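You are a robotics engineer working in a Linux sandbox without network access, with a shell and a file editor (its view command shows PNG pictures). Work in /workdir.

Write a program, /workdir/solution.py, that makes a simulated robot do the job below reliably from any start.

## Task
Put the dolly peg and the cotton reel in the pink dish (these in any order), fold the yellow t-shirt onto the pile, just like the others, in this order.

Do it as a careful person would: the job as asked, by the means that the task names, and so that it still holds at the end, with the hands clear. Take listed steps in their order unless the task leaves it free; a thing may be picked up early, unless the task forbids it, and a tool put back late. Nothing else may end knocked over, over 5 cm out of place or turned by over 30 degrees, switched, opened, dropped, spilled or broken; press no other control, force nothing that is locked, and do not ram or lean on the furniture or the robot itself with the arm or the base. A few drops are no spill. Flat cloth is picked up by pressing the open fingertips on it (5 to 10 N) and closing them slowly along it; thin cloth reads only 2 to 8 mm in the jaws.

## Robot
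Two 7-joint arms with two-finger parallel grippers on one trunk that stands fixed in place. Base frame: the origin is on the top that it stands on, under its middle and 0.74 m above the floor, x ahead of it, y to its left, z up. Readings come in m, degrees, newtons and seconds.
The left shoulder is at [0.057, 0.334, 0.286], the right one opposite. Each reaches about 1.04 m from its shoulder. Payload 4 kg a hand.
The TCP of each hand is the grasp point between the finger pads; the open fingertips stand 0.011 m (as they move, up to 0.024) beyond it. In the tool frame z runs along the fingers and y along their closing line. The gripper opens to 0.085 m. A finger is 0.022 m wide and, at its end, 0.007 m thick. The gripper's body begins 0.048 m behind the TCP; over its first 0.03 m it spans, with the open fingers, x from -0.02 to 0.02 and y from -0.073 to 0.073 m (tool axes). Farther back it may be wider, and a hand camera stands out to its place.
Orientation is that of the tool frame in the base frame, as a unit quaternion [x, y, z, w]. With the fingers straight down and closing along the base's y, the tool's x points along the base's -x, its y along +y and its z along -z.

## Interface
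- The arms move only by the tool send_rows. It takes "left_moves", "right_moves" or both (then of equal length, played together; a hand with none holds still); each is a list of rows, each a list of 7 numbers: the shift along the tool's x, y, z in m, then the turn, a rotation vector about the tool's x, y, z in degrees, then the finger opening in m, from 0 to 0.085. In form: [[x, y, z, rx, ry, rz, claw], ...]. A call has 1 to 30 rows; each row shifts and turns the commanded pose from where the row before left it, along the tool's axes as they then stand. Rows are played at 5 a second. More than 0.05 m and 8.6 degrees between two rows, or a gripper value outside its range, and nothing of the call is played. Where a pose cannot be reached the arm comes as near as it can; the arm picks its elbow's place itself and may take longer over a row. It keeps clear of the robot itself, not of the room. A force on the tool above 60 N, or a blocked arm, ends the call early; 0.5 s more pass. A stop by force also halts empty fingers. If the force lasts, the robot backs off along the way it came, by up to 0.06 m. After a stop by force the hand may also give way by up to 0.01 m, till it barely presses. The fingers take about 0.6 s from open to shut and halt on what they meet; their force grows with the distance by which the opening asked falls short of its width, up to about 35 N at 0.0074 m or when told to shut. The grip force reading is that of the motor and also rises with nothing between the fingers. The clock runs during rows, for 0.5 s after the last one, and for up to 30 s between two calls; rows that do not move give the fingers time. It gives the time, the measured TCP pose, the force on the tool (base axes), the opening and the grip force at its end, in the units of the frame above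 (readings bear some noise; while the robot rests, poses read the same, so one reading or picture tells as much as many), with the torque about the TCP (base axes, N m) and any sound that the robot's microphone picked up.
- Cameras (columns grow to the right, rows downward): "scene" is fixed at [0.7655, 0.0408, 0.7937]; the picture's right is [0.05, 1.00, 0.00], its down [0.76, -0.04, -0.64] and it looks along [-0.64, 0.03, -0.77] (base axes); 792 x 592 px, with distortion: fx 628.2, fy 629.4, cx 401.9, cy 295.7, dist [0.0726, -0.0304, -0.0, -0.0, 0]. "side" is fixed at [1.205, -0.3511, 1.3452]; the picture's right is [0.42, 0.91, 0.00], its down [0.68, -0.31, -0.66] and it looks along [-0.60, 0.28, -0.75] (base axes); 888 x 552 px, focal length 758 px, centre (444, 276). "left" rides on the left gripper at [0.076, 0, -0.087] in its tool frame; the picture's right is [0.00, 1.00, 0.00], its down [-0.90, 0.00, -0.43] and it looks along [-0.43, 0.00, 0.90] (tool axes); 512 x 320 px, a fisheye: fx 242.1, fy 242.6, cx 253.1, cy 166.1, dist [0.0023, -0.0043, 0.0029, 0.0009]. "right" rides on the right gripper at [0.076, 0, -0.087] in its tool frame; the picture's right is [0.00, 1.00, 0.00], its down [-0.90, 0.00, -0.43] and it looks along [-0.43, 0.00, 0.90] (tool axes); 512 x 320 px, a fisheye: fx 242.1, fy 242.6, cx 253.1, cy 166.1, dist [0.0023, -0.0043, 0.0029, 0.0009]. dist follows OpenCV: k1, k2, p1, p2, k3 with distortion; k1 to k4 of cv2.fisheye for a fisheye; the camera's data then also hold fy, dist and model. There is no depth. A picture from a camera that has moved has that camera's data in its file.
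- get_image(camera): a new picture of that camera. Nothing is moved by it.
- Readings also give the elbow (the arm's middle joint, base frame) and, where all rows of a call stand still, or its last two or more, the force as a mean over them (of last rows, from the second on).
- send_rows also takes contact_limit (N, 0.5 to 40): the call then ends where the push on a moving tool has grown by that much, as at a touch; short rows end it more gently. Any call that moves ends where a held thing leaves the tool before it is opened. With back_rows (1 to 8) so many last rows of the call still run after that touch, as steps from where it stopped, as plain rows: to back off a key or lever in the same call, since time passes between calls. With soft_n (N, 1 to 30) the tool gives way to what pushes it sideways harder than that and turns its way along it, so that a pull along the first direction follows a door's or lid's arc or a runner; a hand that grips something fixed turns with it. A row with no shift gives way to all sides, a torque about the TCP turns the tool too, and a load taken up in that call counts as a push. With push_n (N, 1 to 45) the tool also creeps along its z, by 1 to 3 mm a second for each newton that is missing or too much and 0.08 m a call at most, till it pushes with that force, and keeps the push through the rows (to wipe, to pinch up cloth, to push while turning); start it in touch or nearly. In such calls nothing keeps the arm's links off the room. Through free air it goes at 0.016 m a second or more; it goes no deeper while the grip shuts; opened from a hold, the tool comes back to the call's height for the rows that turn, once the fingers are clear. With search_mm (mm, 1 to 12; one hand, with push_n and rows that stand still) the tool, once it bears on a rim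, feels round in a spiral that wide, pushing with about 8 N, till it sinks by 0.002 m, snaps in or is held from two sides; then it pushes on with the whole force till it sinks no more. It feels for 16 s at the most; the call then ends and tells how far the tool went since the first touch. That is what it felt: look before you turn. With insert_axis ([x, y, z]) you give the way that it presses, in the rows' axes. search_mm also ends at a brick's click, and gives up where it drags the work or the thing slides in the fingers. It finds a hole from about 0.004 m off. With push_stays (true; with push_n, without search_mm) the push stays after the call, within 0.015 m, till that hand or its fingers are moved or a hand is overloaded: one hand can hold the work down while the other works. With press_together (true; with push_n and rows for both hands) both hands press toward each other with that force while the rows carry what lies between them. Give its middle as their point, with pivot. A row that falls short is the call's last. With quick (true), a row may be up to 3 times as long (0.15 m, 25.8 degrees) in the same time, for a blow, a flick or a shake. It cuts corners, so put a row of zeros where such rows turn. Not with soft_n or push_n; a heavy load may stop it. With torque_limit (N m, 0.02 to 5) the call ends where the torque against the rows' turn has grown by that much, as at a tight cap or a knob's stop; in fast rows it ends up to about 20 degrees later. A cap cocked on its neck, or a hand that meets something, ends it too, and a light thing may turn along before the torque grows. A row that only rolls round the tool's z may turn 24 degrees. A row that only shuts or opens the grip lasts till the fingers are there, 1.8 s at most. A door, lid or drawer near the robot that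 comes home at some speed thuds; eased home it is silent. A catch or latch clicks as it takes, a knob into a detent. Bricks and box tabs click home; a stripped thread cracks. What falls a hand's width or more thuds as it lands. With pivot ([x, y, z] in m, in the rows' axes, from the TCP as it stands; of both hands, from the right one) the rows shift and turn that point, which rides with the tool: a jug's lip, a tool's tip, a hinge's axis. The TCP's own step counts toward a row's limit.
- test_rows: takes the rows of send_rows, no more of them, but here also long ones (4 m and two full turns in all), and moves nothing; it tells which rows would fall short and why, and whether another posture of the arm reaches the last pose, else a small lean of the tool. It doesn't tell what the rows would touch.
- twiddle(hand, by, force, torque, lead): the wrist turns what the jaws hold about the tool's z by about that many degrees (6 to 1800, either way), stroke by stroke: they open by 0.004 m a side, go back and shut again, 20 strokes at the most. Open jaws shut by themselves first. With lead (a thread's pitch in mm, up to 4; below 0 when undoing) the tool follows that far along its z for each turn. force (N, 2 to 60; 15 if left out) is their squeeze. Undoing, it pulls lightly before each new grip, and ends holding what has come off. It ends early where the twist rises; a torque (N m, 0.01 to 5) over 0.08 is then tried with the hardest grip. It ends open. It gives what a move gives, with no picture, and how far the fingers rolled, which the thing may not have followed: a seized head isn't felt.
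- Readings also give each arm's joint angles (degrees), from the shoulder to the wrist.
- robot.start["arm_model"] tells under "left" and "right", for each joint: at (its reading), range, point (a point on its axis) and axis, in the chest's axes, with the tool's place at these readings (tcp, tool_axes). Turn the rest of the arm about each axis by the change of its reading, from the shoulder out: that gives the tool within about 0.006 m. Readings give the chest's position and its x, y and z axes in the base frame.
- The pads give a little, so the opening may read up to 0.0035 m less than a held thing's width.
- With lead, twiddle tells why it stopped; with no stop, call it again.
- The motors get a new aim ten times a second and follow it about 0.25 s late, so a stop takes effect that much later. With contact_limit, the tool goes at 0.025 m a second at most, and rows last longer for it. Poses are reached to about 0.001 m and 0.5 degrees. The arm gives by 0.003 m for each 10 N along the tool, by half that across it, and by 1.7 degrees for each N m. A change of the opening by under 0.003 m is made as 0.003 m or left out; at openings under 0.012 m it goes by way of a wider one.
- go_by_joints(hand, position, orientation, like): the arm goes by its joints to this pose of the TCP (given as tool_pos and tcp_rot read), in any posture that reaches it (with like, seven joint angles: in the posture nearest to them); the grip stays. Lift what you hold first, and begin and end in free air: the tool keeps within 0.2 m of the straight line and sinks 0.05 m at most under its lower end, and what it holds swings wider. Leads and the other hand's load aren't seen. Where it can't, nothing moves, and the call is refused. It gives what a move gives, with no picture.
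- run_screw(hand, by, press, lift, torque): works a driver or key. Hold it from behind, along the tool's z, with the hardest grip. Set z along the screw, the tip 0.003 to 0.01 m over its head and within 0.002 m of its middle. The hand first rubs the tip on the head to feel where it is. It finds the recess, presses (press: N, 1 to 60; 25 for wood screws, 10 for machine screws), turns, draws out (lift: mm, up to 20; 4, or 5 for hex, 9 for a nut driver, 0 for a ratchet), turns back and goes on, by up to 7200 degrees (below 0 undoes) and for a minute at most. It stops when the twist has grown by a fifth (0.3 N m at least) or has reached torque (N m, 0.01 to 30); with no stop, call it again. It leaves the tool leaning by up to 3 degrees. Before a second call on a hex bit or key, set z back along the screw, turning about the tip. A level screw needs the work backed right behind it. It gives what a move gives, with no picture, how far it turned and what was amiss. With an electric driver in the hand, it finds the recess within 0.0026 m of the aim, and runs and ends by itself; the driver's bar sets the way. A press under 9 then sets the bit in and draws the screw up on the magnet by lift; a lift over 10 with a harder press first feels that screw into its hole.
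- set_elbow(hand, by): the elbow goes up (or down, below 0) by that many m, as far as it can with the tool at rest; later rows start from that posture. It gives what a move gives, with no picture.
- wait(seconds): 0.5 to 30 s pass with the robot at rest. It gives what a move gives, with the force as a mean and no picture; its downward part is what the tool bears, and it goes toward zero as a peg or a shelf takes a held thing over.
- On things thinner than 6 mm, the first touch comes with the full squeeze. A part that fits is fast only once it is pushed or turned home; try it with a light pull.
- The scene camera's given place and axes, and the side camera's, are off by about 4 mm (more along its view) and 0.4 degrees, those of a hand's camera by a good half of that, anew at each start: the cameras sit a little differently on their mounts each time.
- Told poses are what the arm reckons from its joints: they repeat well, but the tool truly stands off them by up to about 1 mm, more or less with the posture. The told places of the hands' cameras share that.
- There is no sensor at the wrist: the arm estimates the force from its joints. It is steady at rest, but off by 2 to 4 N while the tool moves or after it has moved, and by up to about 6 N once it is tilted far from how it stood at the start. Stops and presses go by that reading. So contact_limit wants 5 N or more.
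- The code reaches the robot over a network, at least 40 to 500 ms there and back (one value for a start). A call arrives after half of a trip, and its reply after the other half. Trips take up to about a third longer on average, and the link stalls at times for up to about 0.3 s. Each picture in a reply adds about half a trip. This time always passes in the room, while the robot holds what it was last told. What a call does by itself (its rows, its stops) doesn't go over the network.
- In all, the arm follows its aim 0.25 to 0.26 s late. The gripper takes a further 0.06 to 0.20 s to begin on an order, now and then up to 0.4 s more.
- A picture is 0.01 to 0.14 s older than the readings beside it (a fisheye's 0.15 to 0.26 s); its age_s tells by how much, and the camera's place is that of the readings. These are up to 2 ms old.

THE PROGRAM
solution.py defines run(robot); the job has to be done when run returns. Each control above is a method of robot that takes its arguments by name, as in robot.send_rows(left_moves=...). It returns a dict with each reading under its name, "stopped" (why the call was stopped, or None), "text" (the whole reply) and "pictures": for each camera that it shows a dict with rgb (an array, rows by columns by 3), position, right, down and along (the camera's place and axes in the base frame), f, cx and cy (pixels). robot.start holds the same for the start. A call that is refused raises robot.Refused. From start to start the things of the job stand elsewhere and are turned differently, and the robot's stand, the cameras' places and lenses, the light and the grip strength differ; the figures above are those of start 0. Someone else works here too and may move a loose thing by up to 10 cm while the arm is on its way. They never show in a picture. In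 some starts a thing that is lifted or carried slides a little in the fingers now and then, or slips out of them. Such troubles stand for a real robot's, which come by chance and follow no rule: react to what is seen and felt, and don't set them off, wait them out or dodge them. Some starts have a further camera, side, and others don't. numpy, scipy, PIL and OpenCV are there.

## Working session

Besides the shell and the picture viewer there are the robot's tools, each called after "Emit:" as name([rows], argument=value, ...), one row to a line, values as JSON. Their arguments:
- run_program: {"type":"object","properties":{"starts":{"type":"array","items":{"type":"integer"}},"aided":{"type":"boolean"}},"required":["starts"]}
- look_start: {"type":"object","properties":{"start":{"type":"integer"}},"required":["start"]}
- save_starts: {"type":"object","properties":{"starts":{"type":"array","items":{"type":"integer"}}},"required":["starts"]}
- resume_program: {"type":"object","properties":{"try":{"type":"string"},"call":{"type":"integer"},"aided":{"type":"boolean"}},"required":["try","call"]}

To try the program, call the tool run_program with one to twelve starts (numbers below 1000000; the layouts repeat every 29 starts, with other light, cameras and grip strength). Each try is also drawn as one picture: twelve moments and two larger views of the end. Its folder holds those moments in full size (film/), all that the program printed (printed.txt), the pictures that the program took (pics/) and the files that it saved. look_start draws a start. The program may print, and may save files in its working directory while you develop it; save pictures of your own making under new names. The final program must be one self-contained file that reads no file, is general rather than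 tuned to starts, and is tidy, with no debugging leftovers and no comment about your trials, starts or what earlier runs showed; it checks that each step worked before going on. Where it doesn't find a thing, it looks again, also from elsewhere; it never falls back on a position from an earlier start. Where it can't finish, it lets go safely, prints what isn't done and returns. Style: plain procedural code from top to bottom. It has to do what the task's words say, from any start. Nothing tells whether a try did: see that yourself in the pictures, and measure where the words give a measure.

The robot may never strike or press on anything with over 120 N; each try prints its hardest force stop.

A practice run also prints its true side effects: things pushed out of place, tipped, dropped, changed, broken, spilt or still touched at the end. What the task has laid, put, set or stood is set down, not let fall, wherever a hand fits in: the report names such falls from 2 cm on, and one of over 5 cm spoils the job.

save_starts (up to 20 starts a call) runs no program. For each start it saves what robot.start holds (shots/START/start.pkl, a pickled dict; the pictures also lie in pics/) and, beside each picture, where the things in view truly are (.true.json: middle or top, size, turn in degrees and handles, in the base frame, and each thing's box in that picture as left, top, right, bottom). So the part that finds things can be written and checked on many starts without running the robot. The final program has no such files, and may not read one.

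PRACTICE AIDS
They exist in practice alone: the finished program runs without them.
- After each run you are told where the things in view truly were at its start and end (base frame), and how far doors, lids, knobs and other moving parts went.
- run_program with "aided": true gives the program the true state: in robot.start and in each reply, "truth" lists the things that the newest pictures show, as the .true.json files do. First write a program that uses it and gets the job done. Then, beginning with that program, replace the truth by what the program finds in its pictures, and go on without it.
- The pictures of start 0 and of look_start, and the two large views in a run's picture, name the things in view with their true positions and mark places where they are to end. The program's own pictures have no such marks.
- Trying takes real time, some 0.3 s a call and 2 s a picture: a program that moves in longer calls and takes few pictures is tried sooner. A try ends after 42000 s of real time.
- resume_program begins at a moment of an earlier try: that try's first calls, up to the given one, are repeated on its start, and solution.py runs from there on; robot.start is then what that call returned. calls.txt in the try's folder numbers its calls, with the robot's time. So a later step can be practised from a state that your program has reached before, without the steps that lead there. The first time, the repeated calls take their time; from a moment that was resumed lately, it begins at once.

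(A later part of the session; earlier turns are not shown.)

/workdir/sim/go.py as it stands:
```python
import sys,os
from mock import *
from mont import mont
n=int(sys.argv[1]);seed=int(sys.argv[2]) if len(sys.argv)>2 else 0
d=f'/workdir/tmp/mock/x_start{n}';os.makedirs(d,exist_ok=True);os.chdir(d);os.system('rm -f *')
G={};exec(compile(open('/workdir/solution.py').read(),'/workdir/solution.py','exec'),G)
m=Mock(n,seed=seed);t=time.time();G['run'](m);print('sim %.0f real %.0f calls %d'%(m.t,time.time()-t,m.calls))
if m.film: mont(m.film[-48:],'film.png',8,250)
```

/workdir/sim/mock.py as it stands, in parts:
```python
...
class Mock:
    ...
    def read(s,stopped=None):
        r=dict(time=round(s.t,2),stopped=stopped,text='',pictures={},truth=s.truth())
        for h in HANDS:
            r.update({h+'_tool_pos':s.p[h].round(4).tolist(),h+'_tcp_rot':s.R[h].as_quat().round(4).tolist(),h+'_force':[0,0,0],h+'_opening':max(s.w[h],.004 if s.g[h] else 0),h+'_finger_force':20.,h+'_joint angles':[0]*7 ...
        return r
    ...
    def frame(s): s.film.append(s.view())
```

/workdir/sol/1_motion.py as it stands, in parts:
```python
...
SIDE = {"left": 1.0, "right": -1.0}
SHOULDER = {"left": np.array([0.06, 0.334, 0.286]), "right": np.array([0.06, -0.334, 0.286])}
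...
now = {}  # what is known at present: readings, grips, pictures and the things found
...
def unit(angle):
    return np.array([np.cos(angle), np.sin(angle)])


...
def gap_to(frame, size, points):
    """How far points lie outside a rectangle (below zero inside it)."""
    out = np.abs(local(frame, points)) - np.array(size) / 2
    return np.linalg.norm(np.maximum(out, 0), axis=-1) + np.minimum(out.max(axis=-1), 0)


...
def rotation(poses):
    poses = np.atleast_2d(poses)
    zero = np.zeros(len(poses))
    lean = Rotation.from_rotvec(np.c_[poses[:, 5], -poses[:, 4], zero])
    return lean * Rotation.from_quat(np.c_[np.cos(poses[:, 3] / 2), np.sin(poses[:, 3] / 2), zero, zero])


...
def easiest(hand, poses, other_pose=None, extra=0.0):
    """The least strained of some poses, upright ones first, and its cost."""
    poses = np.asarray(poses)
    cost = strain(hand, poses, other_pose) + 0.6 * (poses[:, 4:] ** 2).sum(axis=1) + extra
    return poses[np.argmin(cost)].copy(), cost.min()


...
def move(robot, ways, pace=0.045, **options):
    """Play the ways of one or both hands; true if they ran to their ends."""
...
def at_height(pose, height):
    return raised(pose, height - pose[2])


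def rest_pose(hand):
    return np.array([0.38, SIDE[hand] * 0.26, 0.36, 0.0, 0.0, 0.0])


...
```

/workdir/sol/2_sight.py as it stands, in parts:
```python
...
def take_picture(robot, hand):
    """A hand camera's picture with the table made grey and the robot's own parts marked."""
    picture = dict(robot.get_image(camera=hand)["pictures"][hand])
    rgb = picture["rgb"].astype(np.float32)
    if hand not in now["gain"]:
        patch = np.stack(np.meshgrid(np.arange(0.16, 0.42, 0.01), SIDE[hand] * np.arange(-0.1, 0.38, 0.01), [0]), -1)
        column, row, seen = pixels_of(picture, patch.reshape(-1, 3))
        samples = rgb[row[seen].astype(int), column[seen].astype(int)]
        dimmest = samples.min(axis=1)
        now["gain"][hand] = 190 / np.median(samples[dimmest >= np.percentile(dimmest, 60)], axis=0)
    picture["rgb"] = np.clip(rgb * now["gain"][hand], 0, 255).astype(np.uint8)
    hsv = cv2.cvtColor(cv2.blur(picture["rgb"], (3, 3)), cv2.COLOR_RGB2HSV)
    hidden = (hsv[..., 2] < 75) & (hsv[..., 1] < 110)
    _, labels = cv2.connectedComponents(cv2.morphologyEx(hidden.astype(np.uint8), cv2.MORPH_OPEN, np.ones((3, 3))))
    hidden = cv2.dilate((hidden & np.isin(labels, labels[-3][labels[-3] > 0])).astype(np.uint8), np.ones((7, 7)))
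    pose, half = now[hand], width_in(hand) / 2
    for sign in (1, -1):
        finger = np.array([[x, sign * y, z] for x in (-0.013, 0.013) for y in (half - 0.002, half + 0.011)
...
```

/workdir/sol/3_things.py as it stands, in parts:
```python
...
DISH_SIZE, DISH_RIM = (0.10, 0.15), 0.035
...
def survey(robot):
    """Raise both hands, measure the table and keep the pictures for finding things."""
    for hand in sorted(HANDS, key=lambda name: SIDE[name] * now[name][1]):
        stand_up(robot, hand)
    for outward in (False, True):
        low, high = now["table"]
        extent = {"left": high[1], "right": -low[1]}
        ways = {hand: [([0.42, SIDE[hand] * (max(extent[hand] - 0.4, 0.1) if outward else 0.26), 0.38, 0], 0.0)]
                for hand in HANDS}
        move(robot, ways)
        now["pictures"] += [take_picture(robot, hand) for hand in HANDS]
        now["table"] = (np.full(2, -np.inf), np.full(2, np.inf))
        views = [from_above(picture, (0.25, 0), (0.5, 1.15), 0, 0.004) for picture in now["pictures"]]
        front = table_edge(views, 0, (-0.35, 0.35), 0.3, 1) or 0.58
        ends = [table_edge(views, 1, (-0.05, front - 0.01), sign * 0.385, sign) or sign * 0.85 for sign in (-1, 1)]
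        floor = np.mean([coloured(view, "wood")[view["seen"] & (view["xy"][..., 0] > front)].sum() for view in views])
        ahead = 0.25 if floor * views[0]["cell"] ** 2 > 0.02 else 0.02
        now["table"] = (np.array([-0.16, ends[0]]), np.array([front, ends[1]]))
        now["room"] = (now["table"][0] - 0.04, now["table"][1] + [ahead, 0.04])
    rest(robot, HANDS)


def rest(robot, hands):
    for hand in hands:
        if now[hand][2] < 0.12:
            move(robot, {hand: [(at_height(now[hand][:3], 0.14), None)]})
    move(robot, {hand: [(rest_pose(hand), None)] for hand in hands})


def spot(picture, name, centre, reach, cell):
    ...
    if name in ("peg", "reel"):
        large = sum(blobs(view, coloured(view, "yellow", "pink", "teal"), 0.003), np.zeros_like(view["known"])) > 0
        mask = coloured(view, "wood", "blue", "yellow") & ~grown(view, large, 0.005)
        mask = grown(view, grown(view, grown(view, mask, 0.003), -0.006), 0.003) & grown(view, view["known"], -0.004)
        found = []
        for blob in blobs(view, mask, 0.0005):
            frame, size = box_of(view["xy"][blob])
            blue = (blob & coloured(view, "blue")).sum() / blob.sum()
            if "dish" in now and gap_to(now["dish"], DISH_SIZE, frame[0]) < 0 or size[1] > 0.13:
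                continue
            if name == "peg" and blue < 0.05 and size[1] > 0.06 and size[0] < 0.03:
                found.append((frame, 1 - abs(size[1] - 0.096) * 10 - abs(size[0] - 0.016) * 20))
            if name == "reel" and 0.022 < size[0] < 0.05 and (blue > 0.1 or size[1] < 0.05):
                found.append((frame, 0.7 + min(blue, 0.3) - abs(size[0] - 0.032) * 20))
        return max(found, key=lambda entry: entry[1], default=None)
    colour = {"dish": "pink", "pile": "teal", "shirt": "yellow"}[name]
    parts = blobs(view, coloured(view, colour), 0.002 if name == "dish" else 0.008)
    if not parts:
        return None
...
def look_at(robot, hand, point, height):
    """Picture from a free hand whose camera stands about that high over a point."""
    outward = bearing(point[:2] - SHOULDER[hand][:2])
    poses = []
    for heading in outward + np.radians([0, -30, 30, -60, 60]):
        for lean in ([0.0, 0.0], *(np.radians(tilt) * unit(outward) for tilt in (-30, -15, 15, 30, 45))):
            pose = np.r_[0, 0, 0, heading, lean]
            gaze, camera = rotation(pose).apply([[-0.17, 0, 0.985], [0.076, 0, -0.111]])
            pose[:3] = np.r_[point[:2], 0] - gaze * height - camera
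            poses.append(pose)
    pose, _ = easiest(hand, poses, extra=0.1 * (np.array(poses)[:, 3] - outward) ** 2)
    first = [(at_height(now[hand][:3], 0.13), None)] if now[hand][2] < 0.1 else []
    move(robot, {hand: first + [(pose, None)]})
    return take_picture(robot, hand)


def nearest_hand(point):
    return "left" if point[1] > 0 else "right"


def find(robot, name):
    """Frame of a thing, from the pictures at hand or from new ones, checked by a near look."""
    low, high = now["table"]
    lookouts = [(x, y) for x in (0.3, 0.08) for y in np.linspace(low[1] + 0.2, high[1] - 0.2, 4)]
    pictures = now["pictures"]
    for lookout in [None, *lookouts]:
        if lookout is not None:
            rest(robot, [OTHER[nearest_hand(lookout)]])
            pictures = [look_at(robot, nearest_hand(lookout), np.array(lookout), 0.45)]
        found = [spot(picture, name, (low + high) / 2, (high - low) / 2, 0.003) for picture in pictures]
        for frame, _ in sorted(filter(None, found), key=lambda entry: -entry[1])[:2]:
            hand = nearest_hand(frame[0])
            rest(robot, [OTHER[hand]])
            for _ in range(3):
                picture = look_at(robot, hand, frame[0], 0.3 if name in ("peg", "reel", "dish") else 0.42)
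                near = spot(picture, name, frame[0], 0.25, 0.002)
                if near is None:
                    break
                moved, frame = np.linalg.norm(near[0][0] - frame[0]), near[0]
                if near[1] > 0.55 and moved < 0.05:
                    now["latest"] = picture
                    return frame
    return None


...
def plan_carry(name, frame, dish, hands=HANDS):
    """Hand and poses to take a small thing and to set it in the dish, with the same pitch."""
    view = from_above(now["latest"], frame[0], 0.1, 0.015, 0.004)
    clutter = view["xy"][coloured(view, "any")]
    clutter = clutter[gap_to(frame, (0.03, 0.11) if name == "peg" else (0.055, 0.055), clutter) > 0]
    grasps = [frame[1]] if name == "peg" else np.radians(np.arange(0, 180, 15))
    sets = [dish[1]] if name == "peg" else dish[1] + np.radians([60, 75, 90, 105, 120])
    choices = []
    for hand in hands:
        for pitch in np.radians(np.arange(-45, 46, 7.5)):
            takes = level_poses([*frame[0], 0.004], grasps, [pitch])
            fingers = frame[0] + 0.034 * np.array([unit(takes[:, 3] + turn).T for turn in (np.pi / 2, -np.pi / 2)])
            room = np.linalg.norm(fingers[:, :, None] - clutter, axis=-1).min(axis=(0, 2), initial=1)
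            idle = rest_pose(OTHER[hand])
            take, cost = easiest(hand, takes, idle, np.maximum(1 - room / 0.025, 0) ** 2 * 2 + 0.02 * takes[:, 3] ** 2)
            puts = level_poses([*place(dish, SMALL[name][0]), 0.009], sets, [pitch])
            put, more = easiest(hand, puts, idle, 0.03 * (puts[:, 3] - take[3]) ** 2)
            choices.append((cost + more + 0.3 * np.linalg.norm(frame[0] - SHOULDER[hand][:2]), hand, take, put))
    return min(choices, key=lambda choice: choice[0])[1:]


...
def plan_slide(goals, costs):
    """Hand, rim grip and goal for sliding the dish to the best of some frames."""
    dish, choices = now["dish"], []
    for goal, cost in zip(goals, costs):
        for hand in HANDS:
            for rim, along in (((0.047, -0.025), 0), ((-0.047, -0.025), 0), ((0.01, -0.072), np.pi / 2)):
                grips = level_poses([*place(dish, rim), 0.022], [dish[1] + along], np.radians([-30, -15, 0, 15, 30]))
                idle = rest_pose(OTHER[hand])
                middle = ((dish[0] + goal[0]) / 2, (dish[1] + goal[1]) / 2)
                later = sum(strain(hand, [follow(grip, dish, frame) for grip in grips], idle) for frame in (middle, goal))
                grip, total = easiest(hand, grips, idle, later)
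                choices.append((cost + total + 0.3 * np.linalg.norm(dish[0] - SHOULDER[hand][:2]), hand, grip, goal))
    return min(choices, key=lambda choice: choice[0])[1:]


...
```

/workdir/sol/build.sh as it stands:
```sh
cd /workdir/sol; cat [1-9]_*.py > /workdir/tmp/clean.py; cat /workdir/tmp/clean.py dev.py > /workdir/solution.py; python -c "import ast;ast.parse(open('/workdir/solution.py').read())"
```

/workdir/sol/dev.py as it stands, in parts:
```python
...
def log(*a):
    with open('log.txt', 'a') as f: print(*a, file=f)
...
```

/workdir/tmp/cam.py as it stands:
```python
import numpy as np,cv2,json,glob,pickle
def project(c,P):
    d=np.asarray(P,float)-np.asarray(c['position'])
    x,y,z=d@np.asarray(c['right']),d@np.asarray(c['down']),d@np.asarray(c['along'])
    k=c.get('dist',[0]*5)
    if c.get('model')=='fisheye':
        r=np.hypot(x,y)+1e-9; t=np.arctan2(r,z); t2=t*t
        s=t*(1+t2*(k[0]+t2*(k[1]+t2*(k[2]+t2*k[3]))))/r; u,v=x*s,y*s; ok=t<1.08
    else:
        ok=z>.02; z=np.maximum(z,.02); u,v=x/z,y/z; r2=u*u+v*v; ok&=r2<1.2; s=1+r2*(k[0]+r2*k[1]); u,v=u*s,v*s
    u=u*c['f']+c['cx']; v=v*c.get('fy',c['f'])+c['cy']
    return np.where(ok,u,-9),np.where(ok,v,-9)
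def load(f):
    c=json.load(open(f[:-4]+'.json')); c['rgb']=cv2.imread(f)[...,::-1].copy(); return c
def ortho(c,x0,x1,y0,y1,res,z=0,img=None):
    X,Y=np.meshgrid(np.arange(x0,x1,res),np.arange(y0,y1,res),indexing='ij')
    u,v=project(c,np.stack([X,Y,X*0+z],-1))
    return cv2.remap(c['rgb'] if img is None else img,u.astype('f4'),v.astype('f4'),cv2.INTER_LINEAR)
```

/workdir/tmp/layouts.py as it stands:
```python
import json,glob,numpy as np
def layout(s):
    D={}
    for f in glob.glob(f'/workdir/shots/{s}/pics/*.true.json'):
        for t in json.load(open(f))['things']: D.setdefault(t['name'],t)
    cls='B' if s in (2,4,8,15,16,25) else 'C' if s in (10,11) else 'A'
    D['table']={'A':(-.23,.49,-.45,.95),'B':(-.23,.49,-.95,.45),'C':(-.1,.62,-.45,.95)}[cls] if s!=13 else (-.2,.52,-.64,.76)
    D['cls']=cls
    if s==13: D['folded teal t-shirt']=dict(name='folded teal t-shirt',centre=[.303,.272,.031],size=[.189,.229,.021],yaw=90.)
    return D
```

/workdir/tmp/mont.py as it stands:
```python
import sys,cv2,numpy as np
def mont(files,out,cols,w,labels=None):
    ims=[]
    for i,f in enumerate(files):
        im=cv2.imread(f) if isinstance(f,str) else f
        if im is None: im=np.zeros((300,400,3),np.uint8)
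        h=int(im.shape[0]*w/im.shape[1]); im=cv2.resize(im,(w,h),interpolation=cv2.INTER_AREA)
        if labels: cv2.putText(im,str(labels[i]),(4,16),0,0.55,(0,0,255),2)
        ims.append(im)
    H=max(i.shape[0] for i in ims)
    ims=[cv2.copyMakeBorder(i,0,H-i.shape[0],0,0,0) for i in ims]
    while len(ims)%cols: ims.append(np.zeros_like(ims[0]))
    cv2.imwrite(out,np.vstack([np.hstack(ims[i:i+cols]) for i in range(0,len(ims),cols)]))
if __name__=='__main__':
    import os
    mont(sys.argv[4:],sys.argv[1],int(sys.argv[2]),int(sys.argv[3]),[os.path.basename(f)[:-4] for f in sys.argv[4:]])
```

```bash
cd /workdir/tmp; python -c "
from layouts import layout
import numpy as np
for s in range(29):
    L=layout(s)
    o=f'{s:2d} {L[\"cls\"]} '
    for n in ('dolly peg','cotton reel','pink dish','yellow t-shirt','folded teal t-shirt'):
        t=L.get(n)
        o+= f'{n[-5:]} ({t[\"centre\"][0]:.2f},{t[\"centre\"][1]:5.2f},{t.get(\"yaw\",0):4.0f}) ' if t else f'{n[-5:]} ---               '
    print(o)
"; cat ../shots/0/pics/000_scene.true.json | head -c 2500
```

```text
 0 A y peg (0.26, 0.01,-147)  reel (0.46,-0.14, 151)  dish (0.20,-0.17,  81) shirt (0.20, 0.22,   0) shirt (0.26, 0.54,  88) 
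 1 A y peg (0.36, 0.21,  56)  reel (0.40,-0.11,  -3)  dish (0.24,-0.11,-123) shirt (0.24, 0.32,   0) shirt ---               
 2 B y peg (0.33,-0.48, -92)  reel (0.26,-0.53, 122)  dish (0.12,-0.61,  77) shirt (0.23,-0.25,   0) shirt (0.29,-0.01, 121) 
 3 A y peg (0.23,-0.10,-114)  reel (0.38, 0.08,   2)  dish ---               shirt (0.12, 0.16,   0) shirt ---               
 4 B y peg (0.36,-0.56, -73)  reel (0.42,-0.51, -90)  dish (0.16,-0.52, 106) shirt (0.27,-0.35,   0) shirt (0.24,-0.03, 103) 
 5 A y peg (0.27,-0.04,-178)  reel (0.20, 0.03,  69)  dish (0.18,-0.19,  55) shirt (0.16, 0.20,   0) shirt (0.29, 0.52,  76) 
 6 A y peg (0.35,-0.18,  -3)  reel (0.34,-0.05, -52)  dish (0.17,-0.03,  75) shirt (0.23, 0.14,   0) shirt (0.26, 0.54,  96) 
 7 A y peg (0.39,-0.12, 137)  reel (0.44,-0.03,  32)  dish (0.23,-0.15, -23) shirt (0.27, 0.13,   0) shirt (0.32, 0.41,  83) 
 8 B y peg (0.20,-0.48, -76)  reel (0.33,-0.34,-158)  dish (0.32,-0.60, -79) shirt (0.20,-0.15,   0) shirt (0.21, 0.06,  73) 
 9 A y peg (0.38,-0.07, 111)  reel (0.42, 0.03, -26)  dish (0.25,-0.11,-176) shirt (0.22, 0.18,   0) shirt (0.27, 0.40, 106) 
10 C y peg (0.21, 0.39,   4)  reel (0.02, 0.55, -80)  dish (0.20, 0.56,-119) shirt (0.21, 0.19,   0) shirt (0.22,-0.05, -92) 
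11 C y peg (0.07, 0.59, 163)  reel (0.01, 0.53,  93)  dish (0.23, 0.67,-104) shirt (0.24, 0.29,   0) shirt (0.23, 0.04, -77) 
12 A y peg (0.26,-0.03,  54)  reel (0.40, 0.06, 106)  dish ---               shirt (0.26, 0.25,   0) shirt (0.26, 0.60,  91) 
13 A y peg (0.36,-0.16, -58)  reel (0.38,-0.36,  53)  dish (0.23,-0.39, 121) shirt (0.23, 0.03,   0) shirt (0.30, 0.27,  90) 
14 A y peg (0.25,-0.09,  71)  reel (0.26, 0.07,  95)  dish (0.11,-0.12, 107) shirt (0.21, 0.31,   0) shirt (0.20, 0.54,  72) 
15 B y peg (0.36,-0.57, -22)  reel (0.21,-0.50,-100)  dish ---               shirt (0.25,-0.33,   0) shirt (0.23, 0.11, 112) 
16 B y peg (0.37,-0.70,-104)  reel (0.42,-0.47,-131)  dish (0.19,-0.57, 117) shirt (0.22,-0.25,   0) shirt (0.24,-0.02, 103) 
17 A y peg (0.36, 0.14,  85)  reel (0.40, 0.03, 167)  dish (0.23,-0.16, 136) shirt (0.26, 0.28,   0) shirt (0.20, 0.55, 100) 
18 A y peg (0.41, 0.05, -53)  reel (0.33, 0.07,  18)  dish (0.16,-0.09,-174) shirt (0.27, 0.24,   0) shirt ---               
19 A y peg (0.39,-0.09, 171)  reel (0.29,-0.13,   1)  dish (0.15,-0.20,  74) shirt (0.20, 0.14,   0) shirt ---               
20 A y peg (0.29,-0.19,  58)  reel (0.33,-0.01,-174)  dish (0.14,-0.11, 114) shirt (0.20, 0.23,   0) shirt (0.29, 0.47, 102) 
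21 A y peg (0.37,-0.07,   5)  reel (0.44, 0.10, 165)  dish (0.21,-0.19, 173) shirt (0.22, 0.26,   0) shirt ---               
22 A y peg (0.20,-0.17,  52)  reel (0.38,-0.17,-170)  dish (0.37, 0.00,-108) shirt (0.26, 0.26,   0) shirt ---               
23 A y peg (0.38, 0.05,  46)  reel (0.44,-0.08,-168)  dish (0.12,-0.18,  83) shirt (0.24, 0.28,   0) shirt (0.20, 0.54,  57) 
24 A y peg (0.37,-0.15,  83)  reel (0.35,-0.06,  70)  dish (0.23,-0.06,  26) shirt (0.23, 0.24,   0) shirt (0.23, 0.48,  92) 
25 B y peg (0.41,-0.55,-171)  reel (0.40,-0.35,  80)  dish (0.24,-0.59, -33) shirt (0.22,-0.25,   0) shirt ---               
26 A y peg (0.20,-0.23,-105)  reel (0.36,-0.15,  51)  dish (0.22,-0.07, -50) shirt (0.16, 0.19,   0) shirt ---               
27 A y peg (0.33, 0.04,  34)  reel (0.33, 0.12,  42)  dish (0.21,-0.11, 129) shirt (0.22, 0.29,   0) shirt (0.28, 0.60,  63) 
28 A y peg (0.38,-0.04,-164)  reel (0.27, 0.01,-164)  dish ---               shirt (0.26, 0.23,   0) shirt ---               
{"time_s": 0.0, "things": [{"name": "dolly peg", "centre": [0.262, 0.011, 0.008], "size": [0.096, 0.016, 0.016], "yaw": -147.0, "tilt": 0, "foot_top_z": [0.0, 0.016], "box": [342, 353, 385, 406]}, {"name": "dolly dish", "top": [0.196, -0.175, 0.004], "size": [0.086, 0.136], "yaw": 81.0}, {"name": "cotton reel", "centre": [0.456, -0.14, 0.021], "size": [0.032, 0.032, 0.042], "yaw": 151.0, "tilt": 0, "foot_top_z": [0.0, 0.042], "box": [223, 495, 256, 534]}, {"name": "yellow t-shirt", "centre": [0.195, 0.216, 0.03], "corners": [[0.096, 0.219, 0.05], [0.24, 0.095, 0.018], [0.299, 0.249, 0.002], [0.201, 0.315, 0.035]], "top_z": 0.078, "own_corners": [[0.231, 0.226, 0.002], [0.255, 0.173, 0.002], [0.25, 0.214, 0.023], [0.167, 0.197, 0.001]], "lies_open": 0.21, "neck": [0.203, 0.144, 0.003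], "box": [419, 268, 565, 398]}, {"name": "pink dish", "centre": [0.196, -0.175, 0.018], "size": [0.1, 0.15, 0.035], "yaw": 81.0, "tilt": 0, "foot_top_z": [0.0, 0.035], "box": [189, 297, 279, 391]}, {"name": "folded teal t-shirt", "centre": [0.263, 0.537, 0.031], "size": [0.189, 0.229, 0.021], "yaw": 88.0, "tilt": 0, "foot_top_z": [0.021, 0.042], "box": [689, 309, 809, 433]}, {"name": "folded red t-shirt", "centre": [0.264, 0.548, 0.01], "size": [0.189, 0.229, 0.021], "yaw": 85.0, "tilt": 0, "foot_top_z": [-0.002, 0.022], "box": [684, 417, 809, 445]}]}
```

View /workdir/start0/pics/000_side.png

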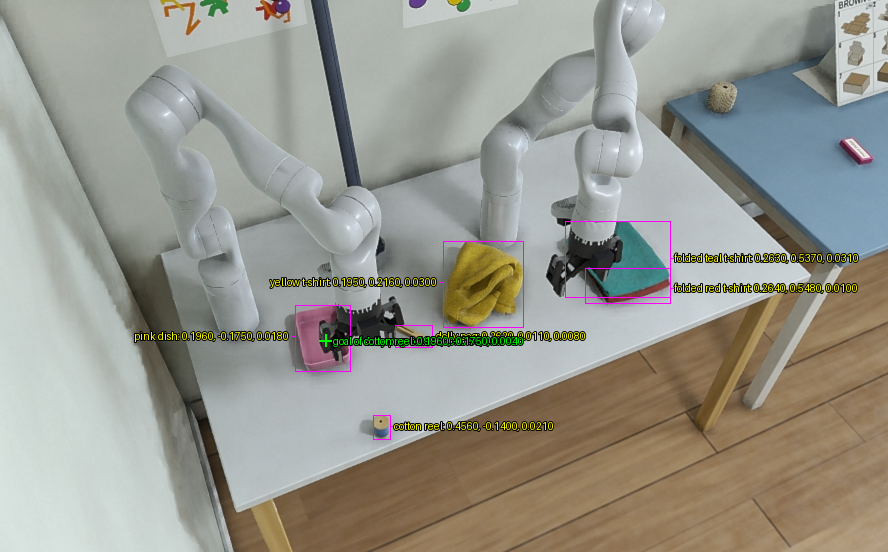

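```bash
cd /workdir; python - <<'E'
import re
p='sol/3_things.py';s=open(p).read()
s=s.replace('''def rest(robot, hands):
    for hand in hands:
        if now[hand][2] < 0.12:
            move(robot, {hand: [(at_height(now[hand][:3], 0.14), None)]})
    move(robot, {hand: [(rest_pose(hand), None)] for hand in hands})
''','''def rest(robot, hands):
    hands = [hand for hand in hands if np.abs(now[hand] - rest_pose(hand)).max() > 0.02]
    if hands:
        move(robot, {hand: [(at_height(now[hand][:3], max(now[hand][2], 0.14)), None), (rest_pose(hand), None)]
                     for hand in hands})
''')
s=s.replace('''            if "dish" in now and gap_to(now["dish"], DISH_SIZE, frame[0]) < 0 or size[1] > 0.13:
                continue
''','''            low, high = now["table"]
            if (frame[0] < low + [0.08, 0.012]).any() or (frame[0] > high - 0.008).any() or size[1] > 0.13:
                continue
            if "dish" in now and gap_to(now["dish"], DISH_SIZE, frame[0]) < 0:
                continue
''')
s=s.replace('''    for heading in outward + np.radians([0, -30, 30, -60, 60]):
        for lean in ([0.0, 0.0], *(np.radians(tilt) * unit(outward) for tilt in (-30, -15, 15, 30, 45))):
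            pose = np.r_[0, 0, 0, heading, lean]
            gaze, camera = rotation(pose).apply([[-0.17, 0, 0.985], [0.076, 0, -0.111]])
            pose[:3] = np.r_[point[:2], 0] - gaze * height - camera
            poses.append(pose)
    pose, _ = easiest(hand, poses, extra=0.1 * (np.array(poses)[:, 3] - outward) ** 2)
    first = [(at_height(now[hand][:3], 0.13), None)] if now[hand][2] < 0.1 else []
    move(robot, {hand: first + [(pose, None)]})
''','''    for heading in outward + np.radians([0, -30, 30, -60, 60]):
        for lean in ([0.0, 0.0], *(np.radians(tilt) * unit(outward) for tilt in (-30, -15, 15, 30, 45))):
            pose = np.r_[0, 0, 0, heading, lean]
            gaze, camera = rotation(pose).apply([[-0.22, 0, 0.975], [0.076, 0, -0.111]])
            pose[:3] = np.r_[point[:2], 0] - gaze * height - camera
            poses.append(pose)
    pose, cost = easiest(hand, poses, extra=0.1 * (np.array(poses)[:, 3] - outward) ** 2)
    if cost < 2.5:
        first = [(at_height(now[hand][:3], 0.13), None)] if now[hand][2] < 0.1 else []
        move(robot, {hand: first + [(pose, None)]})
''')
s=s.replace("choices.append((cost + more + 0.3 * np.linalg.norm(frame[0] - SHOULDER[hand][:2]), hand, take, put))",
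 "choices.append((cost + more + 0.8 * (hand != nearest_hand(frame[0] + dish[0])), hand, take, put))")
s=s.replace("choices.append((cost + total + 0.3 * np.linalg.norm(dish[0] - SHOULDER[hand][:2]), hand, grip, goal))",
 "choices.append((cost + total + 0.8 * (hand != nearest_hand(dish[0] + goal[0])), hand, grip, goal))")
s=s.replace("grip, total = easiest(hand, grips, idle, later)","grip, total = easiest(hand, grips, idle, later + 0.03 * grips[:, 3] ** 2)")
s=s.replace('''                moved, frame = np.linalg.norm(near[0][0] - frame[0]), near[0]
''','''                moved, frame = np.linalg.norm(near[0][0] - frame[0]), near[0]
                log('near', name, near)
''')
open(p,'w').write(s)
E
sh sol/build.sh; cd sim; (python go.py 0; python go.py 2) 2>&1 | tail -20; grep -n near ../tmp/mock/x_start2/log.txt | head
```

```text
   put cotton reel [ 0.174 -0.152  0.026]
reel True    put dolly peg [ 0.203 -0.195  0.013]
peg True    put pink dish [ 0.29  -0.375  0.019]
room True [ 0.29 -0.37]    put pink dish [ 0.199 -0.175  0.02 ]
back True
sim 95 real 5 calls 53
(most recent call last):
  File "/workdir/solution.py", line 805, in run
    try: _run(SPY)
         ~~~~^^^^^
  File "/workdir/solution.py", line 748, in run
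    log('pile', now['pile'][0], np.degrees(now['pile'][1]))
                ~~~~~~~~~~~^^^
TypeError: 'NoneType' object is not subscriptable

sim 45 real 1 calls 17
```

```bash
cd /workdir; cat tmp/mock/x_start2/log.txt | cut -c1-200 | head -50; python tmp/mont.py tmp/a.png 4 400 tmp/mock/x_start2/pic00[1-8]*
```

```text
1 t=0.0 real=0 stand_up/survey {'hand': 'left'}
      l [0.38, 0.26, 0.384] F[0, 0, 0] o0.085 g20.0 q[0, 0, 0, 0, 0, 0, 0]
2 t=0.0 real=0 stand_up/survey {'hand': 'right'}
      r [0.38, -0.26, 0.384] F[0, 0, 0] o0.085 g20.0 q[0, 0, 0, 0, 0, 0, 0]
3 t=0.8 real=0 survey {'left_moves': 1, 'right_moves': 1}
      l [0.42, 0.26, 0.404] F[0, 0, 0] o0.0 g20.0 q[0, 0, 0, 0, 0, 0, 0]
      r [0.42, -0.26, 0.404] F[0, 0, 0] o0.0 g20.0 q[0, 0, 0, 0, 0, 0, 0]
4 t=1.2 real=0 take_picture/survey {'camera': 'left'}
5 t=1.5 real=0 take_picture/survey {'camera': 'right'}
6 t=3.5 real=1 survey {'left_moves': 7, 'right_moves': 7}
      l [0.42, 0.1, 0.404] F[0, 0, 0] o0.0 g20.0 q[0, 0, 0, 0, 0, 0, 0]
      r [0.42, -0.55, 0.404] F[0, 0, 0] o0.0 g20.0 q[0, 0, 0, 0, 0, 0, 0]
7 t=3.8 real=1 take_picture/survey {'camera': 'left'}
8 t=4.2 real=1 take_picture/survey {'camera': 'right'}
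9 t=6.2 real=1 rest/survey {'left_moves': 7, 'right_moves': 7}
      l [0.38, 0.26, 0.384] F[0, 0, 0] o0.0 g20.0 q[0, 0, 0, 0, 0, 0, 0]
      r [0.38, -0.26, 0.384] F[0, 0, 0] o0.0 g20.0 q[0, 0, 0, 0, 0, 0, 0]
table (array([-0.16, -0.95]), array([0.49, 0.45])) (array([-0.2 , -0.99]), array([0.74, 0.49]))
10 t=8.4 real=1 look_at/find/find_pile {'right_moves': 8}
      r [0.2963, 0.0082, 0.3225] F[0, 0, 0] o0.0 g20.0 q[0, 0, 0, 0, 0, 0, 0]
11 t=8.8 real=1 take_picture/look_at/find/find_pile {'camera': 'right'}
12 t=9.6 real=1 look_at/find/find_pile {'right_moves': 1}
      r [0.2967, 0.0099, 0.3225] F[0, 0, 0] o0.0 g20.0 q[0, 0, 0, 0, 0, 0, 0]
13 t=9.9 real=1 take_picture/look_at/find/find_pile {'camera': 'right'}
14 t=14.2 real=1 look_at/find/find_pile {'right_moves': 18}
      r [0.3115, -0.77, 0.3518] F[0, 0, 0] o0.0 g20.0 q[0, 0, 0, 0, 0, 0, 0]
15 t=14.5 real=1 take_picture/look_at/find/find_pile {'camera': 'right'}
16 t=16.7 real=1 look_at/find/find_pile {'right_moves': 8}
      r [0.3218, -0.4241, 0.3517] F[0, 0, 0] o0.0 g20.0 q[0, 0, 0, 0, 0, 0, 0]
17 t=17.0 real=1 take_picture/look_at/find/find_pile {'camera': 'right'}
18 t=19.5 real=1 look_at/find/find_pile {'right_moves': 9}
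      r [0.3159, -0.0668, 0.3518] F[0, 0, 0] o0.0 g20.0 q[0, 0, 0, 0, 0, 0, 0]
19 t=19.8 real=1 take_picture/look_at/find/find_pile {'camera': 'right'}
20 t=21.6 real=1 rest/find/find_pile {'right_moves': 6}
      r [0.38, -0.26, 0.3839] F[0, 0, 0] o0.0 g20.0 q[0, 0, 0, 0, 0, 0, 0]
21 t=22.9 real=1 look_at/find/find_pile {'left_moves': 3}
      l [0.3217, 0.2424, 0.3518] F[0, 0, 0] o0.0 g20.0 q[0, 0, 0, 0, 0, 0, 0]
22 t=23.2 real=1 take_picture/look_at/find/find_pile {'camera': 'left'}
23 t=24.4 real=1 rest/find/find_pile {'left_moves': 3}
      l [0.38, 0.26, 0.384] F[0, 0, 0] o0.0 g20.0 q[0, 0, 0, 0, 0, 0, 0]
24 t=26.7 real=1 look_at/find/find_pile {'right_moves': 8}
      r [0.297, 0.0084, 0.3226] F[0, 0, 0] o0.0 g20.0 q[0, 0, 0, 0, 0, 0, 0]
25 t=27.0 real=1 take_picture/look_at/find/find_pile {'camera': 'right'}
26 t=31.4 real=1 look_at/find/find_pile {'right_moves': 19}
      r [0.0811, -0.773, 0.3517] F[0, 0, 0] o0.0 g20.0 q[0, 0, 0, 0, 0, 0, 0]
27 t=31.8 real=1 take_picture/look_at/find/find_pile {'camera': 'right'}
28 t=33.6 real=2 look_at/find/find_pile {'right_moves': 6}
      r [0.1066, -0.5267, 0.3338] F[0, 0, 0] o0.0 g20.0 q[0, 0, 0, 0, 0, 0, 0]
29 t=33.9 real=2 take_picture/look_at/find/find_pile {'camera': 'right'}
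30 t=39.2 real=2 look_at/find/find_pile {'right_moves': 23}
```

View /workdir/tmp/a.png

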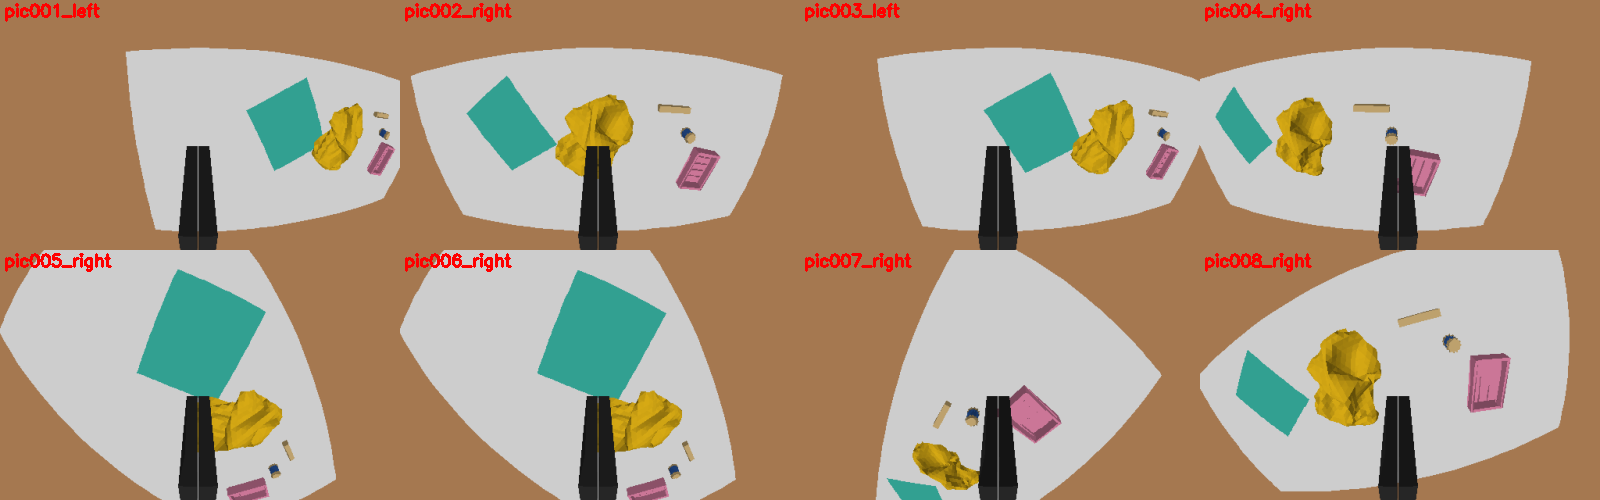

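```bash
cd /workdir/sim; cat > /tmp/d.py <<'E'
import sys,os
sys.path.insert(0,'/workdir/sim')
from mock import *
os.chdir('/workdir/tmp/mock')
G={};exec(compile(open('/workdir/solution.py').read(),'/workdir/solution.py','exec'),G)
m=Mock(2);G['begin'](m);G['survey'](m)
p=G['look_at'](m,'right',np.array([.29,-.01]),.42)
v=G['from_above'](p,(.29,-.01),.25,.042,.002)
print(G['coloured'](v,'teal').sum(),v['seen'].sum(),v['known'].sum(),G['now']['gain'],v['hsv'][125,125])
cv2.imwrite('/workdir/tmp/a.png',np.hstack([p['rgb'][...,::-1],np.dstack([p['hidden']*255]*3)]))
print(G['spot'](p,'pile',np.array([.29,-.01]),.25,.002))
E
python /tmp/d.py; grep -n "near" /workdir/solution.py
```

```text
0 50417 46310 {'left': array([0.927, 0.927, 0.927], dtype=float32), 'right': array([3.8  , 1.188, 1.31 ], dtype=float32)} [  0   0 190]
None
105:    """Cost of poses for nearing a joint limit, the robot, the table or a wall; 1 is tight."""
491:def nearest_hand(point):
496:    """Frame of a thing, from the pictures at hand or from new ones, checked by a near look."""
502:            rest(robot, [OTHER[nearest_hand(lookout)]])
503:            pictures = [look_at(robot, nearest_hand(lookout), np.array(lookout), 0.45)]
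506:            hand = nearest_hand(frame[0])
510:                near = spot(picture, name, frame[0], 0.25, 0.002)
511:                if near is None:
513:                moved, frame = np.linalg.norm(near[0][0] - frame[0]), near[0]
514:                log('near', name, near)
515:                if near[1] > 0.55 and moved < 0.05:
559:            choices.append((cost + more + 0.8 * (hand != nearest_hand(frame[0] + dish[0])), hand, take, put))
571:    """A symmetric thing's frame, turned by half a turn if that brings it nearer to another."""
586:        hand = nearest_hand(now["dish"][0])
682:                choices.append((cost + total + 0.8 * (hand != nearest_hand(dish[0] + goal[0])), hand, grip, goal))
```

```bash
cd /workdir; python - <<'E'
p='sol/2_sight.py';s=open(p).read()
s=s.replace("np.arange(0.16, 0.42, 0.01), SIDE[hand] * np.arange(-0.1, 0.38, 0.01), [0])","np.arange(0.12, 0.43, 0.01), SIDE[hand] * np.arange(-0.2, 0.38, 0.01), [0])")
s=s.replace("np.percentile(dimmest, 60)","np.percentile(dimmest, 75)")
open(p,'w').write(s)
E
sh sol/build.sh; cd sim; for n in 2 10 13; do python go.py $n; done 2>&1 | tail -30
```

```text
   put cotton reel [ 0.095 -0.585  0.026]
reel True    put dolly peg [ 0.121 -0.629  0.013]
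peg True    put pink dish [ 0.09  -0.8    0.019]
room True [ 0.09 -0.8 ]    put pink dish [ 0.116 -0.61   0.02 ]
back True
sim 104 real 4 calls 51
   put cotton reel [0.191 0.588 0.026]
reel True    put dolly peg [0.204 0.535 0.013]
peg True    put pink dish [0.215 0.75  0.019]
room True [0.22 0.75]    put pink dish [0.203 0.555 0.021]
back True
sim 101 real 4 calls 53
   put cotton reel [ 0.259 -0.391  0.026]
reel True    put dolly peg [ 0.214 -0.379  0.013]
peg True    put pink dish [ 0.213 -0.511  0.019]
room True [ 0.21 -0.51]    put pink dish [ 0.227 -0.391  0.02 ]
back True
sim 87 real 3 calls 51
```

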